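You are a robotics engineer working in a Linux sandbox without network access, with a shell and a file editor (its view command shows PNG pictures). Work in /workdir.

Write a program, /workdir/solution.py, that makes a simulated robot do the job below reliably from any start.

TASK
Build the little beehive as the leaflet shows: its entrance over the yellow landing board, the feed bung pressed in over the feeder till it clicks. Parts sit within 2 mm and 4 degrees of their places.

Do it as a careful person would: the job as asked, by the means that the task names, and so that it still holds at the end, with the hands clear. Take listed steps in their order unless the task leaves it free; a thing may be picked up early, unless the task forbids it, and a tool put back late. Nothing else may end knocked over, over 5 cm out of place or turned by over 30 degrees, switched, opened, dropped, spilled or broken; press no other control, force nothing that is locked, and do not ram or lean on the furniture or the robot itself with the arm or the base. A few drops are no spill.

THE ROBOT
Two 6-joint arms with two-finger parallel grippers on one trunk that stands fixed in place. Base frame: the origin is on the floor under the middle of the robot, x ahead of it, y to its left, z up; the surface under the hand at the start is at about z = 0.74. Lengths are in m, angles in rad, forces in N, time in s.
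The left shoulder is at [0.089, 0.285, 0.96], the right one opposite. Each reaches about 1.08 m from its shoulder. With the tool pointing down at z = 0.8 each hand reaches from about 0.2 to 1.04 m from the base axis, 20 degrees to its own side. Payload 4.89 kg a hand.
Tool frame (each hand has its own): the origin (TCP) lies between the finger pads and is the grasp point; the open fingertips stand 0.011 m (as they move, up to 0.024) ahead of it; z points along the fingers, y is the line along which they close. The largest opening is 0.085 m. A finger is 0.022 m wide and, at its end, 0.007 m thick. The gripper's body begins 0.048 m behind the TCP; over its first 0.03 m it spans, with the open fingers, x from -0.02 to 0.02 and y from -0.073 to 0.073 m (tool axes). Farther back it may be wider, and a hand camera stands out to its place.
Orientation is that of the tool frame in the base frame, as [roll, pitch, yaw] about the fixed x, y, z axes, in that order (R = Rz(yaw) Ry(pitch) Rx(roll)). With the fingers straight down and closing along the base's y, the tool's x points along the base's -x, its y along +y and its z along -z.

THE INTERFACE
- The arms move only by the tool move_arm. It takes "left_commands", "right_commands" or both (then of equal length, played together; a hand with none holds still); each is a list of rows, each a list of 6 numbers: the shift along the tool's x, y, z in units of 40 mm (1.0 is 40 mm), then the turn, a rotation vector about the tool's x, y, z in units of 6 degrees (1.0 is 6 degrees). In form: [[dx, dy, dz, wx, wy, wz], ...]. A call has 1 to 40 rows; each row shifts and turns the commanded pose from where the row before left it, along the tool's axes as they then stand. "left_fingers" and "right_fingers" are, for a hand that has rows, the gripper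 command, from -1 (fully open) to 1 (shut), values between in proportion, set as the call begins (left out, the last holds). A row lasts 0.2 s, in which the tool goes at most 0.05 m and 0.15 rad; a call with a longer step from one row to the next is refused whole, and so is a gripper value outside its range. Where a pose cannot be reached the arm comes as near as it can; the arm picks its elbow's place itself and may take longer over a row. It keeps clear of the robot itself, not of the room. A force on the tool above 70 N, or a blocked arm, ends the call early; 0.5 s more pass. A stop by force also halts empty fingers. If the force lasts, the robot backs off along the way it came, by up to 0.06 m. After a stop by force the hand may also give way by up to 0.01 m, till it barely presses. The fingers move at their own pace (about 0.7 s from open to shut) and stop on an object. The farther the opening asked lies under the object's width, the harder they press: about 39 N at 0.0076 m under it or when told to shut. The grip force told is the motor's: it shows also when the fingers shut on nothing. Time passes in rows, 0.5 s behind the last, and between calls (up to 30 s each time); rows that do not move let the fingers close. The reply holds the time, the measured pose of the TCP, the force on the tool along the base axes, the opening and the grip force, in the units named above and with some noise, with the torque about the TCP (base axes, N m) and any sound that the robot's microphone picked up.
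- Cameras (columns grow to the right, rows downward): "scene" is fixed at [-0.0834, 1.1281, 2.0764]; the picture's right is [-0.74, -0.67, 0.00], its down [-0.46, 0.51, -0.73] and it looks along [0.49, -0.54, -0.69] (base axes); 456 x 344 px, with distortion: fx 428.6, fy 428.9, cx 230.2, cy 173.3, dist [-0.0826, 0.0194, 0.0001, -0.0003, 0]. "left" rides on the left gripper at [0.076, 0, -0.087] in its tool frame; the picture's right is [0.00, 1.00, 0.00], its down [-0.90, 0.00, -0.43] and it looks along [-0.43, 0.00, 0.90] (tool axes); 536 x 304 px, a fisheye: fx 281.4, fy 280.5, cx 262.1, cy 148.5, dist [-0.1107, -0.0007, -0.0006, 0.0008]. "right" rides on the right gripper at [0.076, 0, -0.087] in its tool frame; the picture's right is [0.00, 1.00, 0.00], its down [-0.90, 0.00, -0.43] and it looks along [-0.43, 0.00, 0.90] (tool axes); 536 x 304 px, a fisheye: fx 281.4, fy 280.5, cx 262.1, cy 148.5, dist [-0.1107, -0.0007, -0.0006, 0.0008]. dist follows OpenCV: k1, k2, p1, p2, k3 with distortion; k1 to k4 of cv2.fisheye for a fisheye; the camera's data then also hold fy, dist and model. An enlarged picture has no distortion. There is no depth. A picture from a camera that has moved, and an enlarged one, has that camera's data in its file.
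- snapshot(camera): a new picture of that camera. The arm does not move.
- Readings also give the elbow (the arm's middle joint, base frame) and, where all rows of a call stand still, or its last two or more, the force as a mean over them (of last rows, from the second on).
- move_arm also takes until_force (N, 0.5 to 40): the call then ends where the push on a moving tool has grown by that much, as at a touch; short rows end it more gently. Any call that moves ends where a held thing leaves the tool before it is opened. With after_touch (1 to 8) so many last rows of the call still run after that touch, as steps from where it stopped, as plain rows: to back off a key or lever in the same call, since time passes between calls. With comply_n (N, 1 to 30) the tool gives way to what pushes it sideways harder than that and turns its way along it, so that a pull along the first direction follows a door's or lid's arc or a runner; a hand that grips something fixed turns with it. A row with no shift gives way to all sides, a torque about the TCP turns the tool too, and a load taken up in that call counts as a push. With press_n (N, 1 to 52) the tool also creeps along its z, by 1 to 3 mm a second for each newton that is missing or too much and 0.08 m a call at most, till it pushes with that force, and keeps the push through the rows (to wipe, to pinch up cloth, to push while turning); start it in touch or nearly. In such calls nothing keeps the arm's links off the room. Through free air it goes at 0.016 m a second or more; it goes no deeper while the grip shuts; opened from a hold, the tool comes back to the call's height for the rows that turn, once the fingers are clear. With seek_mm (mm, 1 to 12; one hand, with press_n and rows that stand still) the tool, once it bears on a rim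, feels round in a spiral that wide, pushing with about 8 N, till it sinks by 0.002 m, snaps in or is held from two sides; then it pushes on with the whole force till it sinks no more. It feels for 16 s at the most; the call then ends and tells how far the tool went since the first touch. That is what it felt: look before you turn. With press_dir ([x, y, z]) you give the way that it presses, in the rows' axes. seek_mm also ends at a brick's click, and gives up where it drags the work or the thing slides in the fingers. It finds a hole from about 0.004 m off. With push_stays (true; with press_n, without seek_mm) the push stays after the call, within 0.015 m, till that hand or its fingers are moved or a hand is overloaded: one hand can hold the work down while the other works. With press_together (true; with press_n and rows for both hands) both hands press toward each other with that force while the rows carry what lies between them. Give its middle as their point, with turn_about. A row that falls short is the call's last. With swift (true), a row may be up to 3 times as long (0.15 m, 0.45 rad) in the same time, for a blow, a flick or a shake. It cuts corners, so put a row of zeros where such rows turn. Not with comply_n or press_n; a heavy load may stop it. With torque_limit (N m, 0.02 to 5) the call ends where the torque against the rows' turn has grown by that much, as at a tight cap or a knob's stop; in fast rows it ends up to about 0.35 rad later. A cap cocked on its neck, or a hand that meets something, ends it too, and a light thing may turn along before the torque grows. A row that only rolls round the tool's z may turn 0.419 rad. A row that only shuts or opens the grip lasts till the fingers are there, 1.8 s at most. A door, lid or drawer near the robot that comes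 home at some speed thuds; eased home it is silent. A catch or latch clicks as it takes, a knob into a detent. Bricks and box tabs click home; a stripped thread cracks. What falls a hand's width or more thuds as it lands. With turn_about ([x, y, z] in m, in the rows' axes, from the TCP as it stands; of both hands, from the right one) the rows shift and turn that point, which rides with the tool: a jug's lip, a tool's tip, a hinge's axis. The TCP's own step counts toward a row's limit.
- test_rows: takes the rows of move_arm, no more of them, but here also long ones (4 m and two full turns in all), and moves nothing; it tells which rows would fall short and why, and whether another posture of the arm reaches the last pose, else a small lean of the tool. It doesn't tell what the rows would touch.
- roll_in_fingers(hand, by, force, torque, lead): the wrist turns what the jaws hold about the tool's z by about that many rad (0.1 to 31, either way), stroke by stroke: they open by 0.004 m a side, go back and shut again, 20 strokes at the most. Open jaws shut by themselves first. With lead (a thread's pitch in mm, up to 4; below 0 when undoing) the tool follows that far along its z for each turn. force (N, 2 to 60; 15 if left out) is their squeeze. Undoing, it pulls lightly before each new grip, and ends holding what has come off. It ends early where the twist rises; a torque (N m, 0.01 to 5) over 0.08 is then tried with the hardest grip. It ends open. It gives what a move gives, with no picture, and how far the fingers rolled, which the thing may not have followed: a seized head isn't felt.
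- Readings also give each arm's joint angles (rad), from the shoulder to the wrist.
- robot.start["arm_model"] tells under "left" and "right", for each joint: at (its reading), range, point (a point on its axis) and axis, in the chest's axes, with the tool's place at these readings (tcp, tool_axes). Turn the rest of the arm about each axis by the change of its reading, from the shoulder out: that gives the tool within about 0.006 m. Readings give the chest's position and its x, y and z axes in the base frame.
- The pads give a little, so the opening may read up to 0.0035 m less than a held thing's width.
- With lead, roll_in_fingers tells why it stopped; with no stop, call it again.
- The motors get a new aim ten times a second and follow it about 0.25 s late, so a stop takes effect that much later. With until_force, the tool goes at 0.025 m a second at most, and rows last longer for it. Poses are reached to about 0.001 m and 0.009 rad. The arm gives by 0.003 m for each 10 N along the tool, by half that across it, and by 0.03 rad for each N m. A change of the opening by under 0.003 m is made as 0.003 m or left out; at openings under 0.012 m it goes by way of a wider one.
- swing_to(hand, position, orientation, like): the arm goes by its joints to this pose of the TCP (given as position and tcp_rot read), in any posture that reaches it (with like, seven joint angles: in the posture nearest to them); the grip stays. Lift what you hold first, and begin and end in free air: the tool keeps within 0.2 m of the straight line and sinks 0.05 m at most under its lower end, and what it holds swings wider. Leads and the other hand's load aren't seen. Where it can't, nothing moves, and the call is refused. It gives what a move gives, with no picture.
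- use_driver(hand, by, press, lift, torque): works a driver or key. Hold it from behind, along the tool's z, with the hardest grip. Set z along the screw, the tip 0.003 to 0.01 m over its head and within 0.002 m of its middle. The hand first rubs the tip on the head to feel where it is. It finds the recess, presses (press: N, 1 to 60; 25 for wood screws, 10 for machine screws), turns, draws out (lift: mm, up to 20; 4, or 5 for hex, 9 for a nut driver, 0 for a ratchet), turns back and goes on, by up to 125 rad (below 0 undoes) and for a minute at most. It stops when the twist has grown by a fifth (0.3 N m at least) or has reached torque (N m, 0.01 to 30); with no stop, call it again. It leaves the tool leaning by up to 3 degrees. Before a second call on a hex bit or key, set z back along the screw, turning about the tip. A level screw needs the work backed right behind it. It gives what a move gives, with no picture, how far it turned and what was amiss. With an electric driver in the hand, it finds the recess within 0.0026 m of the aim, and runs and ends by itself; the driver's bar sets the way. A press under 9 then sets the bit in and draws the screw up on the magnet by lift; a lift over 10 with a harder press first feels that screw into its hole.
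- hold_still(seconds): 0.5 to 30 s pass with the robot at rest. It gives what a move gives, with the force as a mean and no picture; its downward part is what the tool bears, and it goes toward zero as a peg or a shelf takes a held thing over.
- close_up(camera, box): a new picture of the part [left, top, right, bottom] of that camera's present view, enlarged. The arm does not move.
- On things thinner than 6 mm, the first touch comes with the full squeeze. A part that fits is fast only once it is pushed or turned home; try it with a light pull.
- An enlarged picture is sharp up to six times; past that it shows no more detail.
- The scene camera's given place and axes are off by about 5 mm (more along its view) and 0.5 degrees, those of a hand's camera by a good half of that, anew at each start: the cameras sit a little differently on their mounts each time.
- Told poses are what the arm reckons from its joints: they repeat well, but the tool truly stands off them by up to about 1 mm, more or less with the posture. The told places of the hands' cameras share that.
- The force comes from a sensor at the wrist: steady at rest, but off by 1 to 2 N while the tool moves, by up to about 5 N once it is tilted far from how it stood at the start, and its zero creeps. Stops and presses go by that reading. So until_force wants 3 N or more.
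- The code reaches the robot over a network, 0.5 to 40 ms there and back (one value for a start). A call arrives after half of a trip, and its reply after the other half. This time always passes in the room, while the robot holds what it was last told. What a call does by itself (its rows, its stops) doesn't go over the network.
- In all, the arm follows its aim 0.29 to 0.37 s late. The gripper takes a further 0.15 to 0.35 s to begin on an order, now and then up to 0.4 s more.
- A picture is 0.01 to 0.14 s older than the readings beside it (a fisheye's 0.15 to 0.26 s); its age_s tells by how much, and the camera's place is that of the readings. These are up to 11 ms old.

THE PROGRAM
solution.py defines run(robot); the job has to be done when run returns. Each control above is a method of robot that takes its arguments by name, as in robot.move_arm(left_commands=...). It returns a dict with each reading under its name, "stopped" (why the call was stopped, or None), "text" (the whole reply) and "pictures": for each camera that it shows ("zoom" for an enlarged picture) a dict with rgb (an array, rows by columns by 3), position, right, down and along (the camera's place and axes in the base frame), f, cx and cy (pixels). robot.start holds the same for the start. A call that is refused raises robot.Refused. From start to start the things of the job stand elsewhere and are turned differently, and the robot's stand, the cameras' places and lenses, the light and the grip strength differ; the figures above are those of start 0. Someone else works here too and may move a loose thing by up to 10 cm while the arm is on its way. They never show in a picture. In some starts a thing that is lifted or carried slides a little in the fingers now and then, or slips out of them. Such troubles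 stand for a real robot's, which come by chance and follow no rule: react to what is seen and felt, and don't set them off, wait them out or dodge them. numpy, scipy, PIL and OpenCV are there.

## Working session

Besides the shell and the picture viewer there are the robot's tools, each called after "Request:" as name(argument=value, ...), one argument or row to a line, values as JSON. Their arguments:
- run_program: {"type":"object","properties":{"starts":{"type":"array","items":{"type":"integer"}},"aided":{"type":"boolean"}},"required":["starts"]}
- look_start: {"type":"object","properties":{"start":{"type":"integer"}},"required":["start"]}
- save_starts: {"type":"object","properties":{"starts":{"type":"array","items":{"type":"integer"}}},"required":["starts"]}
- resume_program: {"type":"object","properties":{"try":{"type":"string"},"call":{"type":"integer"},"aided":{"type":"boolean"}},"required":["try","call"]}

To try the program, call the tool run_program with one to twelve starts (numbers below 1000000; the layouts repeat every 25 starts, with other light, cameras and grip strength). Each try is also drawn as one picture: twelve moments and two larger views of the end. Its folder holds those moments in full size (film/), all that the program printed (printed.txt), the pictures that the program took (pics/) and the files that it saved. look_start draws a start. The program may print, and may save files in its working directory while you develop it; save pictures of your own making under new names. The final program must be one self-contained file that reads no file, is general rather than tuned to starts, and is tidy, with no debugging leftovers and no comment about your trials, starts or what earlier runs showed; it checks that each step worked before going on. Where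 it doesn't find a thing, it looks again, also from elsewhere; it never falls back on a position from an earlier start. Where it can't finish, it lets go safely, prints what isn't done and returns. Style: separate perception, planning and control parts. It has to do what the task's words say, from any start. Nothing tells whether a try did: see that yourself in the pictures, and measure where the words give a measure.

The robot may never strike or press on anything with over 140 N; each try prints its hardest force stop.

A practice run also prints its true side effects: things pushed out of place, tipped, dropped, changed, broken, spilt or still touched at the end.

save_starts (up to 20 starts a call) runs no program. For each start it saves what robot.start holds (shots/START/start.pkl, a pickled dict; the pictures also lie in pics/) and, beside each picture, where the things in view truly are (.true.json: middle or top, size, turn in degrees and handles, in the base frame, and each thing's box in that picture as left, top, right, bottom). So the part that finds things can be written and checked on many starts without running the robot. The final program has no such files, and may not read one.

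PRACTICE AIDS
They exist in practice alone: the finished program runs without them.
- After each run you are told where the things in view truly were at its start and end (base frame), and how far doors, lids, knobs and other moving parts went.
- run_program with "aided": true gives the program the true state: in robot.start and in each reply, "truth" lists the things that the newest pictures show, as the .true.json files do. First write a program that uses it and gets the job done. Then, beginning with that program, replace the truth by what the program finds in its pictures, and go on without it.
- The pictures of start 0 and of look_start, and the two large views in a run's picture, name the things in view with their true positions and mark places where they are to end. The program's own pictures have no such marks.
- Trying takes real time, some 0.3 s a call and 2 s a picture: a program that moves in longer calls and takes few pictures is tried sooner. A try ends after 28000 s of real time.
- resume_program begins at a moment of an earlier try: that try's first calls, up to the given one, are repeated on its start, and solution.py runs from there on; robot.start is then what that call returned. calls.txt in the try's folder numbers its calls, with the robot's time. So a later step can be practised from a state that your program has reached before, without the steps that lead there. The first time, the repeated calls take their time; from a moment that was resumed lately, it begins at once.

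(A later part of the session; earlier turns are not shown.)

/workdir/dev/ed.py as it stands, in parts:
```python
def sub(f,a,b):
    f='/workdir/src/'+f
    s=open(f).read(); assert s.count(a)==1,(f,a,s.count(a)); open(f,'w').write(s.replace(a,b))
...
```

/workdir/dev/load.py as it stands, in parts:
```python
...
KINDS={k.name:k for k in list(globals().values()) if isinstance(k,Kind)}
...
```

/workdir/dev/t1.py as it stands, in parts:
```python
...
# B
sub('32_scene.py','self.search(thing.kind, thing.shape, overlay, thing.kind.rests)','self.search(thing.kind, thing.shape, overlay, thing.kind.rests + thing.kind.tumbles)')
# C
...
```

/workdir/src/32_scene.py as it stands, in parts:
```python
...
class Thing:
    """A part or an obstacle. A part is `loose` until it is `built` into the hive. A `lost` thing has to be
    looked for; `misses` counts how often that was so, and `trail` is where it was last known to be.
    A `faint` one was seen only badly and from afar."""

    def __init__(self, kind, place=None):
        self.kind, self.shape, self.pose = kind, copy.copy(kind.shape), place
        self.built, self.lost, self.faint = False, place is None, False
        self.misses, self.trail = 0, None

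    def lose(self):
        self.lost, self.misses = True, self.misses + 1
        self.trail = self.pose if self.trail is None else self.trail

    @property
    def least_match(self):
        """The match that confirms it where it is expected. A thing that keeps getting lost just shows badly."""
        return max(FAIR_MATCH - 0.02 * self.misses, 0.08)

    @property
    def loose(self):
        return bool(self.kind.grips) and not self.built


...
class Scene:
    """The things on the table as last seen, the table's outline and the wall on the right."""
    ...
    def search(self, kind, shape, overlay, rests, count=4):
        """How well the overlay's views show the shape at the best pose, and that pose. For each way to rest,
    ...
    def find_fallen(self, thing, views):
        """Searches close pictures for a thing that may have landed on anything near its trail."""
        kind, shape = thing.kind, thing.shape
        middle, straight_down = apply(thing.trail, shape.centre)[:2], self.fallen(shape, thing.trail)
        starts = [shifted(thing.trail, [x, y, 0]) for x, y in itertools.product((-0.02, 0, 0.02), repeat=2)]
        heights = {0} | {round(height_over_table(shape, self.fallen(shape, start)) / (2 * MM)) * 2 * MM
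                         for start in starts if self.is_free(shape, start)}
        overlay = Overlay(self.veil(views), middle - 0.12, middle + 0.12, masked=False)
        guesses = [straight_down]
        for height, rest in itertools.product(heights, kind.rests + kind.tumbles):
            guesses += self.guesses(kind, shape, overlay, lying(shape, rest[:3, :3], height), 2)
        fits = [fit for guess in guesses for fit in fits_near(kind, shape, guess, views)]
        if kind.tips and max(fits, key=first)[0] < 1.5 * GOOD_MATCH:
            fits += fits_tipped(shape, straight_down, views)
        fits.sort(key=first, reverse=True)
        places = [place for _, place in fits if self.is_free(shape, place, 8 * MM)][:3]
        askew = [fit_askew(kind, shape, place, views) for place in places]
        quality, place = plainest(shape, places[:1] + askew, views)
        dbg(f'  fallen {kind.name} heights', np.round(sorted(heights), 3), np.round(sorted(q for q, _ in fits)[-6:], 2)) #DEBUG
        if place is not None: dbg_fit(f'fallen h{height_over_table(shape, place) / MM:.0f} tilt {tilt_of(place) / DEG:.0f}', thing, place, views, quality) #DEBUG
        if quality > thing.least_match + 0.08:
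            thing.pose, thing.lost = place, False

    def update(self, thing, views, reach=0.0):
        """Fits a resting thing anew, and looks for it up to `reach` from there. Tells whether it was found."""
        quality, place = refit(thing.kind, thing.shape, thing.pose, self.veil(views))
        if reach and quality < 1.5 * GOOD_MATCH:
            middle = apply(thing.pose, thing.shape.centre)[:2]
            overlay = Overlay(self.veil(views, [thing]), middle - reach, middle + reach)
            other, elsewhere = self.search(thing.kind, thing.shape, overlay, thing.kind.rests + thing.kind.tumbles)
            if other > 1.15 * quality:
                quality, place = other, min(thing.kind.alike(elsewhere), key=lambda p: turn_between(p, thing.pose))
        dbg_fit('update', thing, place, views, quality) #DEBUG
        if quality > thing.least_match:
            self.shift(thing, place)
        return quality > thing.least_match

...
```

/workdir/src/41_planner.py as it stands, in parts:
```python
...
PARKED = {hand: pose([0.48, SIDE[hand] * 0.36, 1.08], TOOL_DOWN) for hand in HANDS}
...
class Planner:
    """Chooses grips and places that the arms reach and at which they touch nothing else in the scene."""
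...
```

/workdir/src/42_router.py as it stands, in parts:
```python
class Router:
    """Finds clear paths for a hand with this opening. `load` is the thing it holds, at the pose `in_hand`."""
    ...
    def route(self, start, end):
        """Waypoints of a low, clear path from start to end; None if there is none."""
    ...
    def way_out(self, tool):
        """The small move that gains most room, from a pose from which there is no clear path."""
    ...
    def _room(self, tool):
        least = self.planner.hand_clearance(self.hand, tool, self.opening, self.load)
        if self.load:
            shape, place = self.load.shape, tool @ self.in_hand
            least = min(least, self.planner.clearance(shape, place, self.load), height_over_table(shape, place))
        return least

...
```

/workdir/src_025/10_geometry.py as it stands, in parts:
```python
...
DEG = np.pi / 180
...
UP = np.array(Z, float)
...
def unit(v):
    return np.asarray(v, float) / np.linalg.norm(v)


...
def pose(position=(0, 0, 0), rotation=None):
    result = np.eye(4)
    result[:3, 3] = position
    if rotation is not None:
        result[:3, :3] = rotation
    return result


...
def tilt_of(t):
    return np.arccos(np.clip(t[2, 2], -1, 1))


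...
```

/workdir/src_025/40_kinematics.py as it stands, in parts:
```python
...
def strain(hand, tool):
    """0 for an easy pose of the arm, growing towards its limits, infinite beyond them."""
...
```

Request:
resume_program(
  try="025_start59",
  call=398,
  aided=true,
)

```text
start 59: the program ran to its end; ended at 911 s after 104 calls; force stops 0; side effects: none; picture: runs/026_start59/film.png
truly, at the start (base frame, m): hive floor middle [0.908, 0.074, 0.75], turned 15.0 degrees; mesh screen middle [0.689, -0.038, 0.749], turned 72.0 degrees; hive body middle [0.948, 0.325, 0.795], turned 141.0 degrees; entrance slide middle [0.757, 0.537, 0.745], turned -123.0 degrees; division board middle [0.689, 0.244, 0.796], turned -112.0 degrees; wax frame middle [0.741, 0.372, 0.788], turned -112.0 degrees; wax frame middle [0.724, 0.329, 0.788], turned -112.0 degrees; wax frame middle [0.706, 0.287, 0.788], turned -112.0 degrees; fondant feeder middle [0.658, 0.096, 0.788], turned 23.0 degrees; crown board middle [0.673, -0.226, 0.755], turned -85.0 degrees; cell plug middle [0.808, -0.429, 0.757], turned 60.0 degrees; hive roof middle [0.896, -0.227, 0.764], turned 86.0 degrees; feed bung middle [0.709, -0.462, 0.753], turned -94.0 degrees; frame rack middle [0.722, 0.326, 0.751], turned -112.0 degrees; bung block middle [0.695, -0.375, 0.752], turned -90.0 degrees
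truly, at the end (base frame, m): hive floor middle [0.722, 0.002, 0.75], turned -1.0 degrees; hive body middle [0.723, 0.015, 0.809], turned -1.0 degrees; entrance slide middle [0.671, -0.058, 0.791], turned -1.0 degrees; crown board middle [0.722, 0.02, 0.875], turned -1.0 degrees; cell plug middle [0.678, 0.02, 0.87], turned 177.0 degrees; hive roof middle [0.722, 0.02, 0.892], turned -1.0 degrees; feed bung middle [0.782, 0.019, 0.875], turned -95.0 degrees; bung block middle [0.695, -0.375, 0.752], turned -90.0 degrees; frame rack middle [0.722, 0.326, 0.751], turned -112.0 degrees
Trying again, as the cell plug has moved
Trying again, as there is no way to move the cell plug
```

```bash
cd /workdir; cut -c1-190 runs/026_start59/log.txt | head -40
```

```text
STEP cell plug right tilt 0 cost 1.2 t=711.7
  #1 update cell plug q0.19 d[ -72.7 -118.1   -7.6] r[ 0.4 84.7 -0.1] | err[-3.410e+01 -2.281e+02 -2.000e-01] yaw 8.3 tilt 69
MISHAP the cell plug has moved 725.7
MISHAP there is no way to move the cell plug 725.7
  fallen cell plug heights [0] [0.04 0.04 0.04 0.05 0.05 0.05]
  #2 fallen h-5 tilt 57 cell plug q0.09 d[-116.7   45.7   -2.1] r[ -30.5 -106.8 -109.2] | err[-150.8 -182.4   -2.3] yaw 2.8 tilt 69
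  group floor q0.39 moved [-0.   0.6 -0. ]
  group rack q0.30 moved [-0.2 -0.2  0.1]
  locate cell plug q0.38 (needs 0.14) [ 0.762 -0.306  0.743]
STEP cell plug right tilt 45 cost 7.7 t=808.8
  #3 update cell plug q0.40 d[ 0.6  0.4 -0.6] r[-0.6 -0.3 -0.3] | err[ 0.3 -0.5 -1.5] yaw 3.1 tilt 69
  #4 held 0.40+ 0.45 0.45 cell plug q0.40 d[-0.6  0.4  0. ] r[-0.7 -0.1 -0.1] | err[-1.8  0.5  1.1] yaw 1.9 tilt 70
  #5 held 0.43+ 0.44 0.44 cell plug q0.43 d[-0.1 -0.2  0. ] r[ 0.  -0.1  0. ] | err[-1.8 -0.2  1.5] yaw 3.3 tilt 1
  #6 update crown board q0.57 d[0.3 0.3 0.1] r[ 0.  -0.   0.3] | err[0.6 0.1 0.5] yaw 0.6 tilt 0
  lowered: over -0.2 of 19, off [-0.4 -1. ] F [-0.2  0.1  2.2]
  #7 inspect cell plug q0.64 d[-2.6 -1.8 -0. ] r[ 0. -0. -0.] | err[-1.  -1.4  0.9] yaw 2.6 tilt 0
STEP roof right tilt 0 cost 0.3 t=859.1
  #8 update crown board q0.47 d[-0.9 -0.9 -0.1] r[ 0.   0.  -0.2] | err[ 0.7 -0.8  0.4] yaw 0.4 tilt 0
  #9 update roof q0.48 d[-0.5 -0.3 -0.1] r[-0.  -0.  -0.2] | err[-0.5 -1.1 -0.3] yaw -0.5 tilt 0
  #10 grasped roof q0.34 d[-0.4 -0.9 -0. ] r[ 0.2 -0.  -0.2] | err[ 0.7 -1.4  0.3] yaw -0.3 tilt 0
    bias [ 0.2  0.2 -0.1] [ 0.9  0.3 -0. ]
  #11 held 0.55* 0.55 0.54 roof q0.55 d[0.1 0.1 0.2] r[0. 0. 0.] | err[-0.7 -1.5  0.5] yaw 0.2 tilt 0
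  lowered: over -0.6 of 22, off [0.9 0.4] F [-0.6 -1.  -1.5]
  #12 inspect roof q0.31 d[-0.3  0.3 -0.1] r[ 0.   0.  -0.1] | err[ 0.4 -0.5  0.3] yaw 0.3 tilt 0
```

```bash
cd /workdir/dev; python3 - <<'EOF'
from ed import *
sub('32_scene.py','            if other > 1.15 * quality:','            if other > max(1.15 * quality, thing.least_new_match):')
sub('32_scene.py','        if quality > thing.least_match + 0.08:','        if quality > thing.least_new_match:')
sub('32_scene.py','''    @property
    def loose(self):''','''    @property
    def least_new_match(self):
        """The match that close pictures have to give where it is not expected."""
        return self.least_match + 0.08

    @property
    def loose(self):''')
EOF
cat > t4.py <<'EOF'
from load import *
import base64,re
R=pickle.loads(base64.b64decode(re.search(r'b64decode\("(.*?)"',open('resume_tail.py').read()).group(1)))
sc=Scene(); sc.things=[Thing(KINDS[a],np.array(p)) for a,p in R['things']]; sc.table=R['table']; sc.wall_y=R['wall']; print(sc.wall_y)
P=Planner(sc); along=-unit([0.0106,-0.018,0.0215])
for sgn in (1,-1):
    y=sgn*unit(np.cross(along,UP)); t=pose([0.8069,-0.3812,0.8269],np.c_[np.cross(y,along),y,along])
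    r=Router(P,'right',0.034)
    for k in range(4):
        w=r.route(t,PARKED['right']); print(sgn,k,t[:3,3].round(3),round(180-tilt_of(t)/DEG),round(r._room(t),3),round(strain('right',t),2),bool(w))
        if w: break
        t=r.way_out(t)
EOF
OMP_NUM_THREADS=1 python3 t4.py; cd ..; ./build.sh; awk 'length>120 && !/#DEBUG/' src/*.py; cp -r src src_026
```

```text
-0.67800003
1 0 [ 0.807 -0.381  0.827] 44 -0.005 0.25 False
1 1 [ 0.777 -0.383  0.857] 34 0.067 0.16 True
-1 0 [ 0.807 -0.381  0.827] 44 -0.005 0.34 False
-1 1 [ 0.807 -0.381  0.857] 34 0.062 0.18 True
```

Request:
run_program(
  starts=[61,62,63,64,65,66,67,69,77,78],
  aided=true,
)

```text
start 61: the program ran to its end; ended at 1308 s after 586 calls; force stops 0; side effects: none; picture: runs/027_start61/film.png
truly, at the start (base frame, m): hive floor middle [0.963, 0.088, 0.75], turned -169.0 degrees; mesh screen middle [0.779, 0.111, 0.749], turned 115.0 degrees; hive body middle [0.907, 0.288, 0.795], turned -4.0 degrees; entrance slide middle [0.797, 0.462, 0.745], turned 165.0 degrees; division board middle [0.698, 0.214, 0.796], turned -98.0 degrees; wax frame middle [0.718, 0.351, 0.788], turned -98.0 degrees; wax frame middle [0.711, 0.306, 0.788], turned -98.0 degrees; wax frame middle [0.705, 0.26, 0.788], turned -98.0 degrees; fondant feeder middle [0.651, 0.062, 0.788], turned -176.0 degrees; crown board middle [0.678, -0.181, 0.755], turned -85.0 degrees; cell plug middle [0.85, -0.299, 0.757], turned -54.0 degrees; hive roof middle [0.906, -0.152, 0.764], turned -7.0 degrees; feed bung middle [0.616, -0.37, 0.753], turned -83.0 degrees; frame rack middle [0.711, 0.302, 0.751], turned -98.0 degrees; bung block middle [0.695, -0.375, 0.752], turned -90.0 degrees
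truly, at the end (base frame, m): hive floor middle [0.7, 0.062, 0.75], turned 90.0 degrees; hive body middle [0.686, 0.063, 0.809], turned 90.0 degrees; division board middle [0.681, 0.1, 0.808], turned -90.0 degrees; wax frame middle [0.718, 0.351, 0.788], turned -98.0 degrees; wax frame middle [0.711, 0.306, 0.788], turned -98.0 degrees; wax frame middle [0.703, 0.223, 0.77], turned 122.0 degrees; fondant feeder middle [0.682, 0.129, 0.808], turned -90.0 degrees; crown board middle [0.678, -0.181, 0.755], turned -85.0 degrees; cell plug middle [0.85, -0.299, 0.757], turned -54.0 degrees; hive roof middle [0.906, -0.152, 0.764], turned -7.0 degrees; feed bung middle [0.616, -0.37, 0.753], turned -83.0 degrees; bung block middle [0.695, -0.375, 0.752], turned -90.0 degrees; frame rack middle [0.711, 0.302, 0.751], turned -98.0 degrees
Trying again, as the wax frame slipped out of the fingers
Trying again, as the wax frame is not to be seen
Trying again, as the wax frame is not to be seen
Trying again, as the fingers missed the wax frame
Trying again, as the fingers missed the wax frame
Trying again, as the fingers missed the wax frame
Trying again, as the fingers missed the wax frame
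Trying again, as the fingers missed the wax frame
Trying again, as the fingers missed the wax frame
Trying again, as the wax frame has moved
Trying again, as the fingers missed the wax frame
Trying again, as the fingers missed the wax frame
Giving up, as the fingers missed the wax frame. Not done: fitting the wax frame, fitting the wax frame, fitting the wax frame, fitting the crown board, fitting the feed bung, fitting the cell plug, fitting the roof

start 62: the program ran to its end; ended at 889 s after 481 calls; force stops 0; side effects: none; picture: runs/027_start62/film.png
truly, at the start (base frame, m): hive floor middle [0.956, 0.026, 0.75], turned 109.0 degrees; mesh screen middle [0.68, -0.012, 0.749], turned -90.0 degrees; hive body middle [0.963, 0.305, 0.795], turned -119.0 degrees; entrance slide middle [0.803, 0.512, 0.745], turned -129.0 degrees; division board middle [0.776, 0.213, 0.796], turned -85.0 degrees; wax frame middle [0.764, 0.35, 0.788], turned -85.0 degrees; wax frame middle [0.768, 0.305, 0.788], turned -85.0 degrees; wax frame middle [0.772, 0.259, 0.788], turned -85.0 degrees; fondant feeder middle [0.727, 0.096, 0.788], turned -120.0 degrees; crown board middle [0.731, -0.215, 0.755], turned -87.0 degrees; cell plug middle [0.66, -0.372, 0.757], turned -21.0 degrees; hive roof middle [0.949, -0.24, 0.764], turned -2.0 degrees; feed bung middle [0.839, -0.366, 0.753], turned 4.0 degrees; frame rack middle [0.769, 0.301, 0.751], turned -85.0 degrees; bung block middle [0.745, -0.375, 0.752], turned -90.0 degrees
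truly, at the end (base frame, m): hive floor middle [0.76, 0.001, 0.75], turned -1.0 degrees; mesh screen middle [0.734, 0.02, 0.763], turned 180.0 degrees; hive body middle [0.761, 0.014, 0.809], turned -1.0 degrees; entrance slide middle [0.709, -0.059, 0.791], turned -1.0 degrees; division board middle [0.797, 0.019, 0.808], turned 0.0 degrees; wax frame middle [0.698, 0.02, 0.817], turned -1.0 degrees; wax frame middle [0.735, 0.019, 0.817], turned -1.0 degrees; wax frame middle [0.77, 0.019, 0.817], turned -1.0 degrees; fondant feeder middle [0.826, 0.019, 0.808], turned 179.0 degrees; crown board middle [0.761, 0.02, 0.875], turned -1.0 degrees; cell plug middle [0.718, 0.02, 0.87], turned -22.0 degrees; hive roof middle [0.762, 0.019, 0.892], turned -1.0 degrees; bung block middle [0.745, -0.375, 0.752], turned -90.0 degrees; frame rack middle [0.769, 0.301, 0.751], turned -85.0 degrees
Trying again, as the roof slipped out of the fingers
The hive is built.

start 63: the program ran to its end; ended at 768 s after 437 calls; force stops 0; side effects: none; picture: runs/027_start63/film.png
truly, at the start (base frame, m): hive floor middle [0.89, -0.046, 0.75], turned -4.0 degrees; mesh screen middle [0.682, -0.05, 0.749], turned 135.0 degrees; hive body middle [0.949, 0.315, 0.795], turned -175.0 degrees; entrance slide middle [0.8, 0.479, 0.745], turned -89.0 degrees; division board middle [0.759, 0.179, 0.796], turned -85.0 degrees; wax frame middle [0.747, 0.317, 0.788], turned -85.0 degrees; wax frame middle [0.751, 0.271, 0.788], turned -85.0 degrees; wax frame middle [0.755, 0.225, 0.788], turned -85.0 degrees; fondant feeder middle [0.909, 0.145, 0.788], turned 76.0 degrees; crown board middle [0.684, -0.276, 0.755], turned -97.0 degrees; cell plug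 middle [0.932, -0.415, 0.757], turned -13.0 degrees; hive roof middle [0.871, -0.267, 0.764], turned -89.0 degrees; feed bung middle [0.741, -0.509, 0.753], turned -54.0 degrees; frame rack middle [0.752, 0.267, 0.751], turned -85.0 degrees; bung block middle [0.695, -0.425, 0.752], turned -90.0 degrees
truly, at the end (base frame, m): hive floor middle [0.721, -0.018, 0.75], turned 0.0 degrees; mesh screen middle [0.694, 0.001, 0.763], turned 0.0 degrees; hive body middle [0.721, -0.005, 0.809], turned 1.0 degrees; entrance slide middle [0.671, -0.079, 0.791], turned 1.0 degrees; division board middle [0.757, 0.002, 0.808], turned 1.0 degrees; wax frame middle [0.659, 0.001, 0.817], turned 1.0 degrees; wax frame middle [0.695, 0.001, 0.817], turned 1.0 degrees; wax frame middle [0.731, 0.002, 0.817], turned 1.0 degrees; fondant feeder middle [0.786, 0.0, 0.808], turned -178.0 degrees; crown board middle [0.721, 0.0, 0.875], turned 0.0 degrees; cell plug middle [0.678, 0.0, 0.87], turned -13.0 degrees; hive roof middle [0.721, 0.0, 0.892], turned 1.0 degrees; feed bung middle [0.781, 0.001, 0.875], turned -54.0 degrees; bung block middle [0.695, -0.425, 0.752], turned -90.0 degrees; frame rack middle [0.752, 0.266, 0.751], turned -85.0 degrees
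The hive is built.

start 64: the program ran to its end; ended at 1016 s after 535 calls; force stops 0; side effects: none; picture: runs/027_start64/film.png
truly, at the start (base frame, m): hive floor middle [0.894, 0.034, 0.75], turned -81.0 degrees; mesh screen middle [0.713, -0.004, 0.749], turned -89.0 degrees; hive body middle [1.007, 0.27, 0.795], turned -77.0 degrees; entrance slide middle [0.9, 0.447, 0.745], turned -149.0 degrees; division board middle [0.824, 0.216, 0.796], turned -84.0 degrees; wax frame middle [0.808, 0.354, 0.788], turned -84.0 degrees; wax frame middle [0.813, 0.308, 0.788], turned -84.0 degrees; wax frame middle [0.818, 0.262, 0.788], turned -84.0 degrees; fondant feeder middle [0.683, 0.089, 0.788], turned -89.0 degrees; crown board middle [0.745, -0.218, 0.755], turned -92.0 degrees; cell plug middle [0.717, -0.464, 0.757], turned -50.0 degrees; hive roof middle [0.949, -0.229, 0.764], turned -67.0 degrees; feed bung middle [0.843, -0.416, 0.753], turned -15.0 degrees; frame rack middle [0.814, 0.304, 0.751], turned -84.0 degrees; bung block middle [0.745, -0.375, 0.752], turned -90.0 degrees
truly, at the end (base frame, m): hive floor middle [0.741, -0.001, 0.75], turned -90.0 degrees; mesh screen middle [0.76, 0.025, 0.763], turned -91.0 degrees; hive body middle [0.754, -0.001, 0.809], turned -90.0 degrees; entrance slide middle [0.681, 0.049, 0.791], turned -91.0 degrees; division board middle [0.759, -0.038, 0.808], turned -90.0 degrees; wax frame middle [0.76, 0.06, 0.817], turned -90.0 degrees; wax frame middle [0.761, 0.025, 0.817], turned -90.0 degrees; wax frame middle [0.76, -0.012, 0.817], turned -91.0 degrees; fondant feeder middle [0.76, -0.066, 0.808], turned -90.0 degrees; crown board middle [0.76, -0.002, 0.875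], turned -91.0 degrees; cell plug middle [0.761, 0.042, 0.87], turned -48.0 degrees; hive roof middle [0.761, -0.002, 0.892], turned 89.0 degrees; feed bung middle [0.759, -0.062, 0.875], turned -38.0 degrees; bung block middle [0.745, -0.375, 0.752], turned -90.0 degrees
Trying again, as the fingers met something on their way to the entrance slide
Trying again, as the feeder has moved
Trying again, as the feeder is not where it was
Trying again, as the feed bung slipped out of the fingers
The hive is built.

start 65: the program ran to its end; ended at 788 s after 431 calls; force stops 0; side effects: none; picture: runs/027_start65/film.png
truly, at the start (base frame, m): hive floor middle [0.899, -0.037, 0.75], turned 57.0 degrees; mesh screen middle [0.697, -0.14, 0.749], turned -114.0 degrees; hive body middle [1.003, 0.232, 0.795], turned -2.0 degrees; entrance slide middle [0.792, 0.365, 0.759], turned -32.0 degrees; division board middle [0.795, 0.173, 0.796], turned -74.0 degrees; wax frame middle [0.757, 0.305, 0.788], turned -74.0 degrees; wax frame middle [0.77, 0.261, 0.788], turned -74.0 degrees; wax frame middle [0.783, 0.217, 0.788], turned -74.0 degrees; fondant feeder middle [0.681, 0.063, 0.788], turned 1.0 degrees; crown board middle [0.723, -0.322, 0.755], turned -86.0 degrees; cell plug middle [0.713, -0.536, 0.757], turned 132.0 degrees; hive roof middle [0.907, -0.352, 0.764], turned -94.0 degrees; feed bung middle [0.656, -0.473, 0.753], turned -83.0 degrees; bung block middle [0.745, -0.475, 0.752], turned -90.0 degrees; frame rack middle [0.771, 0.257, 0.751], turned -74.0 degrees
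truly, at the end (base frame, m): hive floor middle [0.775, 0.002, 0.75], turned -15.0 degrees; mesh screen middle [0.754, 0.027, 0.763], turned 165.0 degrees; hive body middle [0.779, 0.016, 0.809], turned -15.0 degrees; entrance slide middle [0.711, -0.043, 0.791], turned -15.0 degrees; division board middle [0.816, 0.011, 0.808], turned -15.0 degrees; wax frame middle [0.72, 0.037, 0.817], turned -15.0 degrees; wax frame middle [0.755, 0.027, 0.817], turned -14.0 degrees; wax frame middle [0.789, 0.018, 0.817], turned -15.0 degrees; fondant feeder middle [0.844, 0.004, 0.808], turned -15.0 degrees; crown board middle [0.78, 0.021, 0.875], turned -15.0 degrees; cell plug middle [0.738, 0.033, 0.87], turned 118.0 degrees; hive roof middle [0.78, 0.02, 0.892], turned -15.0 degrees; feed bung middle [0.838, 0.006, 0.875], turned -68.0 degrees; bung block middle [0.745, -0.475, 0.752], turned -90.0 degrees
Trying again, as the fingers missed the floor
Trying again, as the floor has moved
The hive is built.

start 66: the program ran to its end; ended at 908 s after 469 calls; force stops 0; side effects: none; picture: runs/027_start66/film.png
truly, at the start (base frame, m): hive floor middle [0.862, -0.006, 0.75], turned 16.0 degrees; mesh screen middle [0.667, -0.086, 0.749], turned -26.0 degrees; hive body middle [0.893, 0.262, 0.795], turned 78.0 degrees; entrance slide middle [0.678, 0.387, 0.745], turned 138.0 degrees; division board middle [0.678, 0.132, 0.796], turned -83.0 degrees; wax frame middle [0.661, 0.269, 0.788], turned -83.0 degrees; wax frame middle [0.667, 0.223, 0.788], turned -83.0 degrees; wax frame middle [0.672, 0.177, 0.788], turned -83.0 degrees; fondant feeder middle [0.675, 0.03, 0.788], turned -127.0 degrees; crown board middle [0.682,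 -0.275, 0.755], turned -99.0 degrees; cell plug middle [0.73, -0.541, 0.757], turned -9.0 degrees; hive roof middle [0.918, -0.409, 0.764], turned -85.0 degrees; feed bung middle [0.863, -0.208, 0.753], turned 21.0 degrees; frame rack middle [0.667, 0.219, 0.751], turned -83.0 degrees; bung block middle [0.695, -0.425, 0.752], turned -90.0 degrees
truly, at the end (base frame, m): hive floor middle [0.764, -0.009, 0.75], turned -60.0 degrees; mesh screen middle [0.768, 0.023, 0.763], turned -60.0 degrees; hive body middle [0.776, -0.002, 0.809], turned -60.0 degrees; entrance slide middle [0.687, 0.004, 0.791], turned -60.0 degrees; division board middle [0.798, -0.032, 0.808], turned -60.0 degrees; wax frame middle [0.75, 0.055, 0.817], turned -60.0 degrees; wax frame middle [0.768, 0.023, 0.817], turned -60.0 degrees; wax frame middle [0.785, -0.009, 0.817], turned 120.0 degrees; fondant feeder middle [0.813, -0.057, 0.808], turned 120.0 degrees; crown board middle [0.781, 0.0, 0.875], turned -60.0 degrees; cell plug middle [0.76, 0.038, 0.87], turned -9.0 degrees; hive roof middle [0.781, 0.0, 0.892], turned -60.0 degrees; feed bung middle [0.811, -0.052, 0.875], turned 21.0 degrees; bung block middle [0.695, -0.425, 0.752], turned -90.0 degrees; frame rack middle [0.667, 0.219, 0.751], turned -83.0 degrees
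Trying again, as the feeder slipped out of the fingers
Trying again, as the entrance slide needs another grip
Trying again, as the wax frame slipped out of the fingers
The hive is built.

start 67: the program ran to its end; ended at 846 s after 456 calls; force stops 0; side effects: none; picture: runs/027_start67/film.png
truly, at the start (base frame, m): hive floor middle [0.815, -0.029, 0.75], turned -81.0 degrees; mesh screen middle [0.66, -0.122, 0.749], turned 90.0 degrees; hive body middle [1.085, 0.122, 0.795], turned -34.0 degrees; entrance slide middle [0.675, 0.372, 0.745], turned -147.0 degrees; division board middle [0.779, 0.206, 0.796], turned -118.0 degrees; wax frame middle [0.843, 0.329, 0.788], turned -118.0 degrees; wax frame middle [0.822, 0.288, 0.788], turned -118.0 degrees; wax frame middle [0.8, 0.247, 0.788], turned -118.0 degrees; fondant feeder middle [0.669, 0.01, 0.788], turned -169.0 degrees; crown board middle [0.69, -0.315, 0.755], turned -90.0 degrees; cell plug middle [0.593, -0.456, 0.757], turned 155.0 degrees; hive roof middle [0.869, -0.349, 0.764], turned -100.0 degrees; feed bung middle [0.611, -0.521, 0.753], turned -71.0 degrees; bung block middle [0.695, -0.475, 0.752], turned -90.0 degrees; beehive leaflet middle [1.097, -0.368, 0.873], turned -88.0 degrees; frame rack middle [0.82, 0.284, 0.751], turned -118.0 degrees
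truly, at the end (base frame, m): hive floor middle [0.701, 0.039, 0.75], turned -90.0 degrees; mesh screen middle [0.72, 0.065, 0.763], turned 90.0 degrees; hive body middle [0.714, 0.039, 0.809], turned -90.0 degrees; entrance slide middle [0.64, 0.089, 0.791], turned -90.0 degrees; division board middle [0.72, 0.002, 0.808], turned -90.0 degrees; wax frame middle [0.719, 0.101, 0.817], turned -90.0 degrees; wax frame middle [0.72, 0.065, 0.817], turned -90.0 degrees; wax frame middle [0.72, 0.029, 0.817], turned -90.0 degrees; fondant feeder middle [0.719, -0.025, 0.808], turned -91.0 degrees; crown board middle [0.719, 0.039, 0.875], turned -90.0 degrees; cell plug middle [0.719, 0.083, 0.87], turned 154.0 degrees; hive roof middle [0.719, 0.04, 0.892], turned -90.0 degrees; feed bung middle [0.72, -0.021, 0.875], turned -71.0 degrees; bung block middle [0.695, -0.475, 0.752], turned -90.0 degrees
Trying again, as the fingers met something on their way to the roof
Trying again, as the roof has moved
The hive is built.

start 69: the program ran to its end; ended at 1119 s after 633 calls; force stops 0; side effects: none; picture: runs/027_start69/film.png
truly, at the start (base frame, m): hive floor middle [0.907, -0.029, 0.75], turned 146.0 degrees; mesh screen middle [0.715, -0.122, 0.749], turned -98.0 degrees; hive body middle [1.105, 0.187, 0.795], turned 179.0 degrees; entrance slide middle [0.875, 0.398, 0.745], turned 180.0 degrees; division board middle [0.735, 0.132, 0.796], turned -90.0 degrees; wax frame middle [0.735, 0.27, 0.788], turned -90.0 degrees; wax frame middle [0.735, 0.224, 0.788], turned -90.0 degrees; wax frame middle [0.735, 0.178, 0.788], turned -90.0 degrees; fondant feeder middle [0.695, 0.01, 0.788], turned -161.0 degrees; crown board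 middle [0.723, -0.298, 0.755], turned 85.0 degrees; cell plug middle [0.701, -0.516, 0.757], turned 45.0 degrees; hive roof middle [0.937, -0.297, 0.764], turned 9.0 degrees; feed bung middle [0.723, -0.566, 0.753], turned 2.0 degrees; frame rack middle [0.735, 0.22, 0.751], turned -90.0 degrees; bung block middle [0.745, -0.475, 0.752], turned -90.0 degrees
truly, at the end (base frame, m): hive floor middle [0.76, -0.017, 0.75], turned 1.0 degrees; mesh screen middle [0.733, 0.002, 0.763], turned -179.0 degrees; hive body middle [0.76, -0.003, 0.809], turned 1.0 degrees; entrance slide middle [0.711, -0.078, 0.791], turned 0.0 degrees; division board middle [0.797, 0.003, 0.808], turned -179.0 degrees; wax frame middle [0.735, 0.27, 0.788], turned -90.0 degrees; wax frame middle [0.735, 0.224, 0.788], turned -90.0 degrees; wax frame middle [0.735, 0.178, 0.788], turned -90.0 degrees; fondant feeder middle [0.783, 0.435, 0.759], turned -8.0 degrees; crown board middle [0.723, -0.298, 0.755], turned 85.0 degrees; cell plug middle [0.701, -0.516, 0.757], turned 45.0 degrees; hive roof middle [0.937, -0.297, 0.764], turned 9.0 degrees; feed bung middle [0.723, -0.566, 0.753], turned 2.0 degrees; bung block middle [0.745, -0.475, 0.752], turned -90.0 degrees; frame rack middle [0.735, 0.22, 0.751], turned -90.0 degrees
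Trying again, as the feeder slipped out of the fingers
Trying again, as the feeder slipped out of the fingers
Trying again, as the fingers missed the feeder
Trying again, as the fingers missed the feeder
Trying again, as the fingers missed the feeder
Trying again, as the fingers missed the feeder
Trying again, as the feeder has moved
Trying again, as there is no way to move the feeder
Trying again, as the feeder has moved
Trying again, as there is no way to move the feeder
Trying again, as there is no way to move the feeder
Trying again, as there is no way to move the feeder
Trying again, as the fingers missed the feeder
Trying again, as the feeder has moved
Giving up, as the feeder has moved. Not done: fitting the feeder, fitting the wax frame, fitting the wax frame, fitting the wax frame, fitting the crown board, fitting the feed bung, fitting the cell plug, fitting the roof

start 77: the program ran to its end; ended at 911 s after 483 calls; force stops 0; side effects: none; picture: runs/027_start77/film.png
truly, at the start (base frame, m): hive floor middle [0.88, -0.005, 0.75], turned 1.0 degrees; mesh screen middle [0.675, -0.102, 0.749], turned 88.0 degrees; hive body middle [0.898, 0.328, 0.795], turned 99.0 degrees; entrance slide middle [0.766, 0.421, 0.745], turned -175.0 degrees; division board middle [0.734, 0.147, 0.796], turned -88.0 degrees; wax frame middle [0.728, 0.285, 0.788], turned -88.0 degrees; wax frame middle [0.73, 0.239, 0.788], turned -88.0 degrees; wax frame middle [0.732, 0.193, 0.788], turned -88.0 degrees; fondant feeder middle [0.706, 0.05, 0.788], turned 8.0 degrees; crown board middle [0.734, -0.271, 0.755], turned -84.0 degrees; cell plug middle [0.883, -0.43, 0.757], turned -167.0 degrees; hive roof middle [0.923, -0.244, 0.764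], turned -93.0 degrees; feed bung middle [0.71, -0.535, 0.753], turned -93.0 degrees; frame rack middle [0.73, 0.235, 0.751], turned -88.0 degrees
truly, at the end (base frame, m): hive floor middle [0.76, -0.019, 0.75], turned 0.0 degrees; mesh screen middle [0.733, 0.001, 0.763], turned 0.0 degrees; hive body middle [0.76, -0.005, 0.809], turned 0.0 degrees; entrance slide middle [0.71, -0.079, 0.791], turned 0.0 degrees; division board middle [0.797, 0.0, 0.808], turned 0.0 degrees; wax frame middle [0.698, 0.0, 0.817], turned 0.0 degrees; wax frame middle [0.734, 0.001, 0.817], turned 0.0 degrees; wax frame middle [0.77, 0.0, 0.817], turned 0.0 degrees; fondant feeder middle [0.826, 0.001, 0.808], turned 0.0 degrees; crown board middle [0.761, 0.001, 0.875], turned 0.0 degrees; cell plug middle [0.717, 0.001, 0.87], turned -168.0 degrees; hive roof middle [0.761, 0.001, 0.892], turned 180.0 degrees; feed bung middle [0.821, 0.001, 0.875], turned -93.0 degrees; frame rack middle [0.73, 0.235, 0.751], turned -88.0 degrees; bung block middle [0.75, -0.463, 0.752], turned -55.0 degrees
Trying again, as the feeder slipped out of the fingers
Trying again, as the fingers missed the mesh screen
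Trying again, as the mesh screen has moved
Trying again, as the entrance slide slipped out of the fingers
The hive is built.

start 78: the program ran to its end; ended at 758 s after 419 calls; force stops 0; side effects: none; picture: runs/027_start78/film.png
truly, at the start (base frame, m): hive floor middle [0.879, 0.017, 0.75], turned 86.0 degrees; mesh screen middle [0.7, -0.066, 0.749], turned 5.0 degrees; hive body middle [1.026, 0.308, 0.795], turned 175.0 degrees; entrance slide middle [0.769, 0.112, 0.745], turned 163.0 degrees; division board middle [0.719, 0.201, 0.796], turned -97.0 degrees; wax frame middle [0.737, 0.338, 0.788], turned -97.0 degrees; wax frame middle [0.731, 0.293, 0.788], turned -97.0 degrees; wax frame middle [0.725, 0.247, 0.788], turned -97.0 degrees; fondant feeder middle [0.66, 0.089, 0.788], turned -8.0 degrees; crown board middle [0.715, -0.286, 0.755], turned -91.0 degrees; cell plug middle [0.695, -0.499, 0.757], turned 74.0 degrees; hive roof middle [0.878, -0.249, 0.764], turned -92.0 degrees; feed bung middle [0.769, -0.504, 0.753], turned 114.0 degrees; bung block middle [0.695, -0.425, 0.752], turned -90.0 degrees; frame rack middle [0.731, 0.289, 0.751], turned -97.0 degrees
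truly, at the end (base frame, m): hive floor middle [0.72, -0.078, 0.75], turned 0.0 degrees; mesh screen middle [0.694, -0.059, 0.763], turned 0.0 degrees; hive body middle [0.721, -0.064, 0.809], turned 0.0 degrees; entrance slide middle [0.67, -0.138, 0.791], turned 0.0 degrees; division board middle [0.758, -0.059, 0.808], turned 180.0 degrees; wax frame middle [0.659, -0.058, 0.817], turned 180.0 degrees; wax frame middle [0.695, -0.059, 0.817], turned -180.0 degrees; wax frame middle [0.731, -0.059, 0.817], turned -180.0 degrees; fondant feeder middle [0.787, -0.059, 0.808], turned 0.0 degrees; crown board middle [0.72, -0.058, 0.875], turned 0.0 degrees; cell plug middle [0.676, -0.058, 0.87], turned 74.0 degrees; hive roof middle [0.72, -0.059, 0.892], turned 180.0 degrees; feed bung middle [0.78, -0.058, 0.875], turned 114.0 degrees; bung block middle [0.695, -0.425, 0.752], turned -90.0 degrees; frame rack middle [0.731, 0.289, 0.751], turned -97.0 degrees
The hive is built.
```

```bash
cd /workdir; awk '/STEP wax/{f=1} f' runs/027_start61/log.txt | cut -c1-170 | head -90
```

```text
STEP wax frame left tilt 0 cost 2.5 t=437.0
  #37 update wax frame q0.34 d[-0.1  0.   0. ] r[ 0.  -0.   0.4] | err[-0.2 -0.2  0.7] yaw 0.1 tilt 0
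  #38 grasped wax frame q0.44 d[ 0.7  0.6 -0. ] r[-0.1 -0.   0.1] | err[ 0.9  0.3 -0.7] yaw -0.0 tilt 0
    bias [0.1 0.1 2.6] [0.  1.7 0. ]
  SOUND 'thud' 464.2
MISHAP the wax frame slipped out of the fingers 464.2
  fallen wax frame heights [0.    0.05  0.116 0.118 0.124] [0.09 0.09 0.09 0.09 0.1  0.11]
  #39 fallen h46 tilt 89 wax frame q0.10 d[  36.8  117.9 -158.2] r[88.4 -9.9 -2.7] | err[ 1.6 -6.9 27.8] yaw 37.4 tilt 90
  group floor q0.28 moved [-0.5  0.8  0. ]
  group rack q0.13 moved [-0.1  0.4  0. ]
  locate wax frame q0.10 (needs 0.14) [ 0.619 -0.449  0.748]
MISHAP the wax frame is not to be seen 541.0
  fallen wax frame heights [0.    0.05  0.116 0.118 0.124] [0.08 0.08 0.08 0.08 0.12 0.14]
  #40 fallen h47 tilt 97 wax frame q0.14 d[  37.7  123.7 -154.2] r[97.1 -2.5  0.1] | err[ 2.5 -1.1 31.8] yaw -34.9 tilt 90
  group floor q0.20 moved [ 0.2 -1.  -0.1]
  group rack q0.16 moved [-0.3 -0.1 -0. ]
  locate wax frame q0.06 (needs 0.14) [ 0.692 -0.534  0.728]
MISHAP the wax frame is not to be seen 630.5
  fallen wax frame heights [0.    0.05  0.116 0.118 0.124] [0.09 0.09 0.09 0.09 0.1  0.16]
  #41 fallen h49 tilt 93 wax frame q0.16 d[  35.2  115.9 -154.8] r[92.5 -2.1 -2. ] | err[ 0.1 -8.9 31.2] yaw -7.8 tilt 90
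  group floor q0.23 moved [-0.3  0.8  0.1]
  group rack q0.19 moved [ 0.1 -0.1 -0.1]
  locate wax frame q0.09 (needs 0.29) [ 0.614 -0.445  0.748]
STEP wax frame right tilt 0 cost 2.8 t=730.5
  #42 update wax frame q0.12 d[0.1 3.1 0.4] r[-11.4   0.3  -0. ] | err[ 0.1 -5.8 31.6] yaw -43.0 tilt 90
MISHAP the fingers missed the wax frame 781.2
STEP wax frame right tilt 0 cost 2.8 t=781.2
  #43 update wax frame q0.09 d[ 0.   3.3 -1.3] r[-10.7   0.6   0.8] | err[ 0.2 -2.5 30.3] yaw -38.2 tilt 90
MISHAP the fingers missed the wax frame 818.7
  group floor q0.28 moved [ 0.2 -0.   0.1]
  group rack q0.18 moved [0.2 0.2 0. ]
  locate wax frame q0.12 (needs 0.27) [ 0.654 -0.53   0.748]
STEP wax frame right tilt 0 cost 2.8 t=852.7
  #44 update wax frame q0.16 d[ 0.9  5.9 -5.1] r[ 5.6  0.7 -0.3] | err[ 1.   3.4 25.2] yaw -43.8 tilt 90
MISHAP the fingers missed the wax frame 903.6
  group floor q0.22 moved [-0.2 -1.  -0.2]
  group rack q0.20 moved [-0.5 -0.  -0.1]
  locate wax frame q0.04 (needs 0.29) [ 0.653 -0.527  0.756]
STEP wax frame right tilt 0 cost 2.8 t=937.5
  #45 update wax frame q0.15 d[-0.5 -1.   0.5] r[ 4.9  3.9 -0.6] | err[ 0.5  2.4 25.7] yaw -69.9 tilt 90
MISHAP the fingers missed the wax frame 987.3
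  group floor q0.23 moved [-0.3  0.7  0. ]
  group rack q0.17 moved [-0.1 -0.  -0.1]
  locate wax frame q0.11 (needs 0.28) [ 0.612 -0.474  0.748]
STEP wax frame right tilt 0 cost 2.8 t=1019.3
  #46 update wax frame q0.17 d[ 1.9  4.9 -2.2] r[ 4.3 -3.1 -0.6] | err[ 2.4  7.4 23.5] yaw -73.2 tilt 90
MISHAP the fingers missed the wax frame 1069.8
  group floor q0.28 moved [0.4 0.3 0.2]
  group rack q0.17 moved [ 0.1  0.2 -0.1]
  locate wax frame q0.13 (needs 0.30) [ 0.619 -0.435  0.748]
STEP wax frame right tilt 0 cost 2.8 t=1104.3
  #47 update wax frame q0.19 d[-1.8 -5.6 -4.2] r[-10.    1.7   1.4] | err[ 0.6  1.8 19.3] yaw -51.9 tilt 90
MISHAP the fingers missed the wax frame 1153.6
  group floor q0.20 moved [-0.1 -1.3 -0.2]
  group rack q0.23 moved [ 0.   0.3 -0.1]
  locate wax frame q0.05 (needs 0.30) [ 0.653 -0.528  0.756]
STEP wax frame right tilt 0 cost 2.8 t=1188.7
  #48 update wax frame q0.23 d[1.1 0.8 2.8] r[11.9 -2.7 -0.6] | err[ 1.7  2.6 22.1] yaw -79.3 tilt 90
MISHAP the wax frame has moved 1227.3
STEP wax frame right tilt 0 cost 2.8 t=1227.3
  #49 update wax frame q0.20 d[ 5.3 -3.9 -5.3] r[ 3.5 -2.8 -0.6] | err[ 7.  -1.3 16.9] yaw -43.4 tilt 90
MISHAP the fingers missed the wax frame 1262.2
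STEP wax frame right tilt 0 cost 2.8 t=1262.2
  #50 update wax frame q0.23 d[-6.6  6.3  3. ] r[-10.1  -0.3   0.8] | err[ 0.3  5.  19.9] yaw -28.6 tilt 90
MISHAP the fingers missed the wax frame 1303.9
```

```bash
cd /workdir; grep -n "feeder\|MISHAP" runs/027_start69/log.txt | cut -c1-170 | head -90
```

```text
5:  locate feeder q0.33 (needs 0.14) [0.694 0.01  0.74 ]
13:shift feeder left to [0.695 0.425] cost 0.1
14:  #1 update feeder q0.41 d[ 0.1 -0.2 -0.1] r[ 0.   0.  -0.1] | err[-0.9  0.1 -0.1] yaw -0.1 tilt 0
15:  #2 grasped feeder q0.25 d[0.1 0.7 0.1] r[-0.1 -0.  -0.1] | err[ 0.2 -0.3  0.2] yaw -0.0 tilt 0
17:MISHAP the feeder slipped out of the fingers 79.1
18:  fallen feeder heights [0] [0.11 0.13 0.13 0.16 0.26 0.3 ]
19:  #3 fallen h-0 tilt 0 feeder q0.30 d[  0.3  -2.7 -25.3] r[-0.1 -0.  -0.8] | err[-0.3  0.  -0.2] yaw 0.2 tilt 0
20:shift feeder left to [0.695 0.425] cost 0.1
21:  #4 update feeder q0.40 d[ 0.5 -0.1 -0.1] r[ 0.  -0.   0.5] | err[ 0.2 -0.1 -0.4] yaw 0.7 tilt 0
22:  #5 grasped feeder q0.35 d[-0.1  0.2  0.1] r[ 0.2 -0.   0. ] | err[-0.3  0.   0.5] yaw -0.4 tilt 0
25:MISHAP the feeder slipped out of the fingers 142.9
26:  fallen feeder heights [0] [0.12 0.12 0.13 0.16 0.19 0.26]
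27:  #6 fallen h-2 tilt 90 feeder q0.26 d[ 49.8  14.4 -86.1] r[-122.7    8.3  121.8] | err[ 1.1  0.  -1. ] yaw 86.1 tilt 90
105:STEP feeder left tilt 45 cost 8.3 t=672.9
106:  #55 update feeder q0.27 d[ 3.6 -0.4 -1.6] r[-1.6  1.3 -0.6] | err[ 2.1 -0.5  0.3] yaw -13.0 tilt 90
107:MISHAP the fingers missed the feeder 694.3
108:STEP feeder left tilt 45 cost 8.3 t=694.3
109:  #56 update feeder q0.24 d[ 7.  -1.6  0.8] r[0.1 0.2 1. ] | err[ 0.1 -1.1  1.1] yaw -13.3 tilt 90
110:MISHAP the fingers missed the feeder 712.4
113:STEP feeder left tilt 45 cost 9.8 t=746.4
114:  #57 update feeder q0.27 d[ 2.5 -0.  -0.1] r[-0.9  1.5 -0.7] | err[ 1.7 -0.5  0.4] yaw 3.8 tilt 90
115:MISHAP the fingers missed the feeder 780.2
118:STEP feeder left tilt 45 cost 11.3 t=812.0
119:  #58 update feeder q0.27 d[ 2.3 -1.2  0.9] r[-1.5  0.5 -1.1] | err[ 2.3 -0.   0.2] yaw -13.9 tilt 90
120:MISHAP the fingers missed the feeder 842.7
123:STEP feeder left tilt 60 cost 11.3 t=875.8
124:  #59 update feeder q0.44 d[-0.4  0.1  0.2] r[ -26.1 -176.9   -3. ] | err[-0.9 -0.1  0.5] yaw -40.0 tilt 90
125:MISHAP the feeder has moved 896.2
126:MISHAP there is no way to move the feeder 896.2
127:  fallen feeder heights [0] [0.08 0.08 0.1  0.1  0.16 0.33]
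128:  #60 fallen h-1 tilt 91 feeder q0.33 d[ 1.2  0.2 -0.5] r[ 26.2 176.8   1. ] | err[0.3 0.1 0. ] yaw 13.2 tilt 90
129:STEP feeder left tilt 60 cost 11.3 t=920.6
130:  #61 update feeder q0.43 d[-1.2 -0.2  0.5] r[ -26.3 -176.7   -0.9] | err[-0.9 -0.   0.5] yaw -34.5 tilt 90
131:MISHAP the feeder has moved 931.5
132:MISHAP there is no way to move the feeder 931.5
133:  fallen feeder heights [0] [0.1  0.1  0.13 0.13 0.2  0.28]
134:  #62 fallen h-2 tilt 91 feeder q0.28 d[ 0.5 -0.1 -1.1] r[-177.9   26.2    2.5] | err[-0.4 -0.1 -0.5] yaw -26.6 tilt 90
135:MISHAP there is no way to move the feeder 956.3
136:  fallen feeder heights [0] [0.11 0.12 0.13 0.15 0.2  0.33]
137:  #63 fallen h-3 tilt 88 feeder q0.33 d[ 0.1  0.2 -0.7] r[-0.4 -3.  -0.3] | err[-0.3  0.1 -1.2] yaw 15.0 tilt 90
140:MISHAP there is no way to move the feeder 1018.4
141:  fallen feeder heights [0] [0.09 0.09 0.14 0.16 0.19 0.32]
142:  #64 fallen h-0 tilt 91 feeder q0.32 d[ 1.7 -0.4  1.2] r[ -7.2  -0.6 179.6] | err[ 0.3 -0.   0.3] yaw -0.9 tilt 90
145:STEP feeder left tilt 45 cost 12.7 t=1082.8
146:  #65 update feeder q0.18 d[-2.9  0.2 -0.5] r[-0.4 -5.2  0.4] | err[-2.5 -0.4  0.6] yaw 20.0 tilt 90
147:MISHAP the fingers missed the feeder 1108.7
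148:STEP feeder left tilt 60 cost 12.8 t=1108.7
149:  #66 update feeder q0.41 d[ 7.5  0.2 -0.7] r[ -23.1 -177.    -1.5] | err[ 0.  -0.2 -0.1] yaw -53.0 tilt 90
150:MISHAP the feeder has moved 1114.6
```

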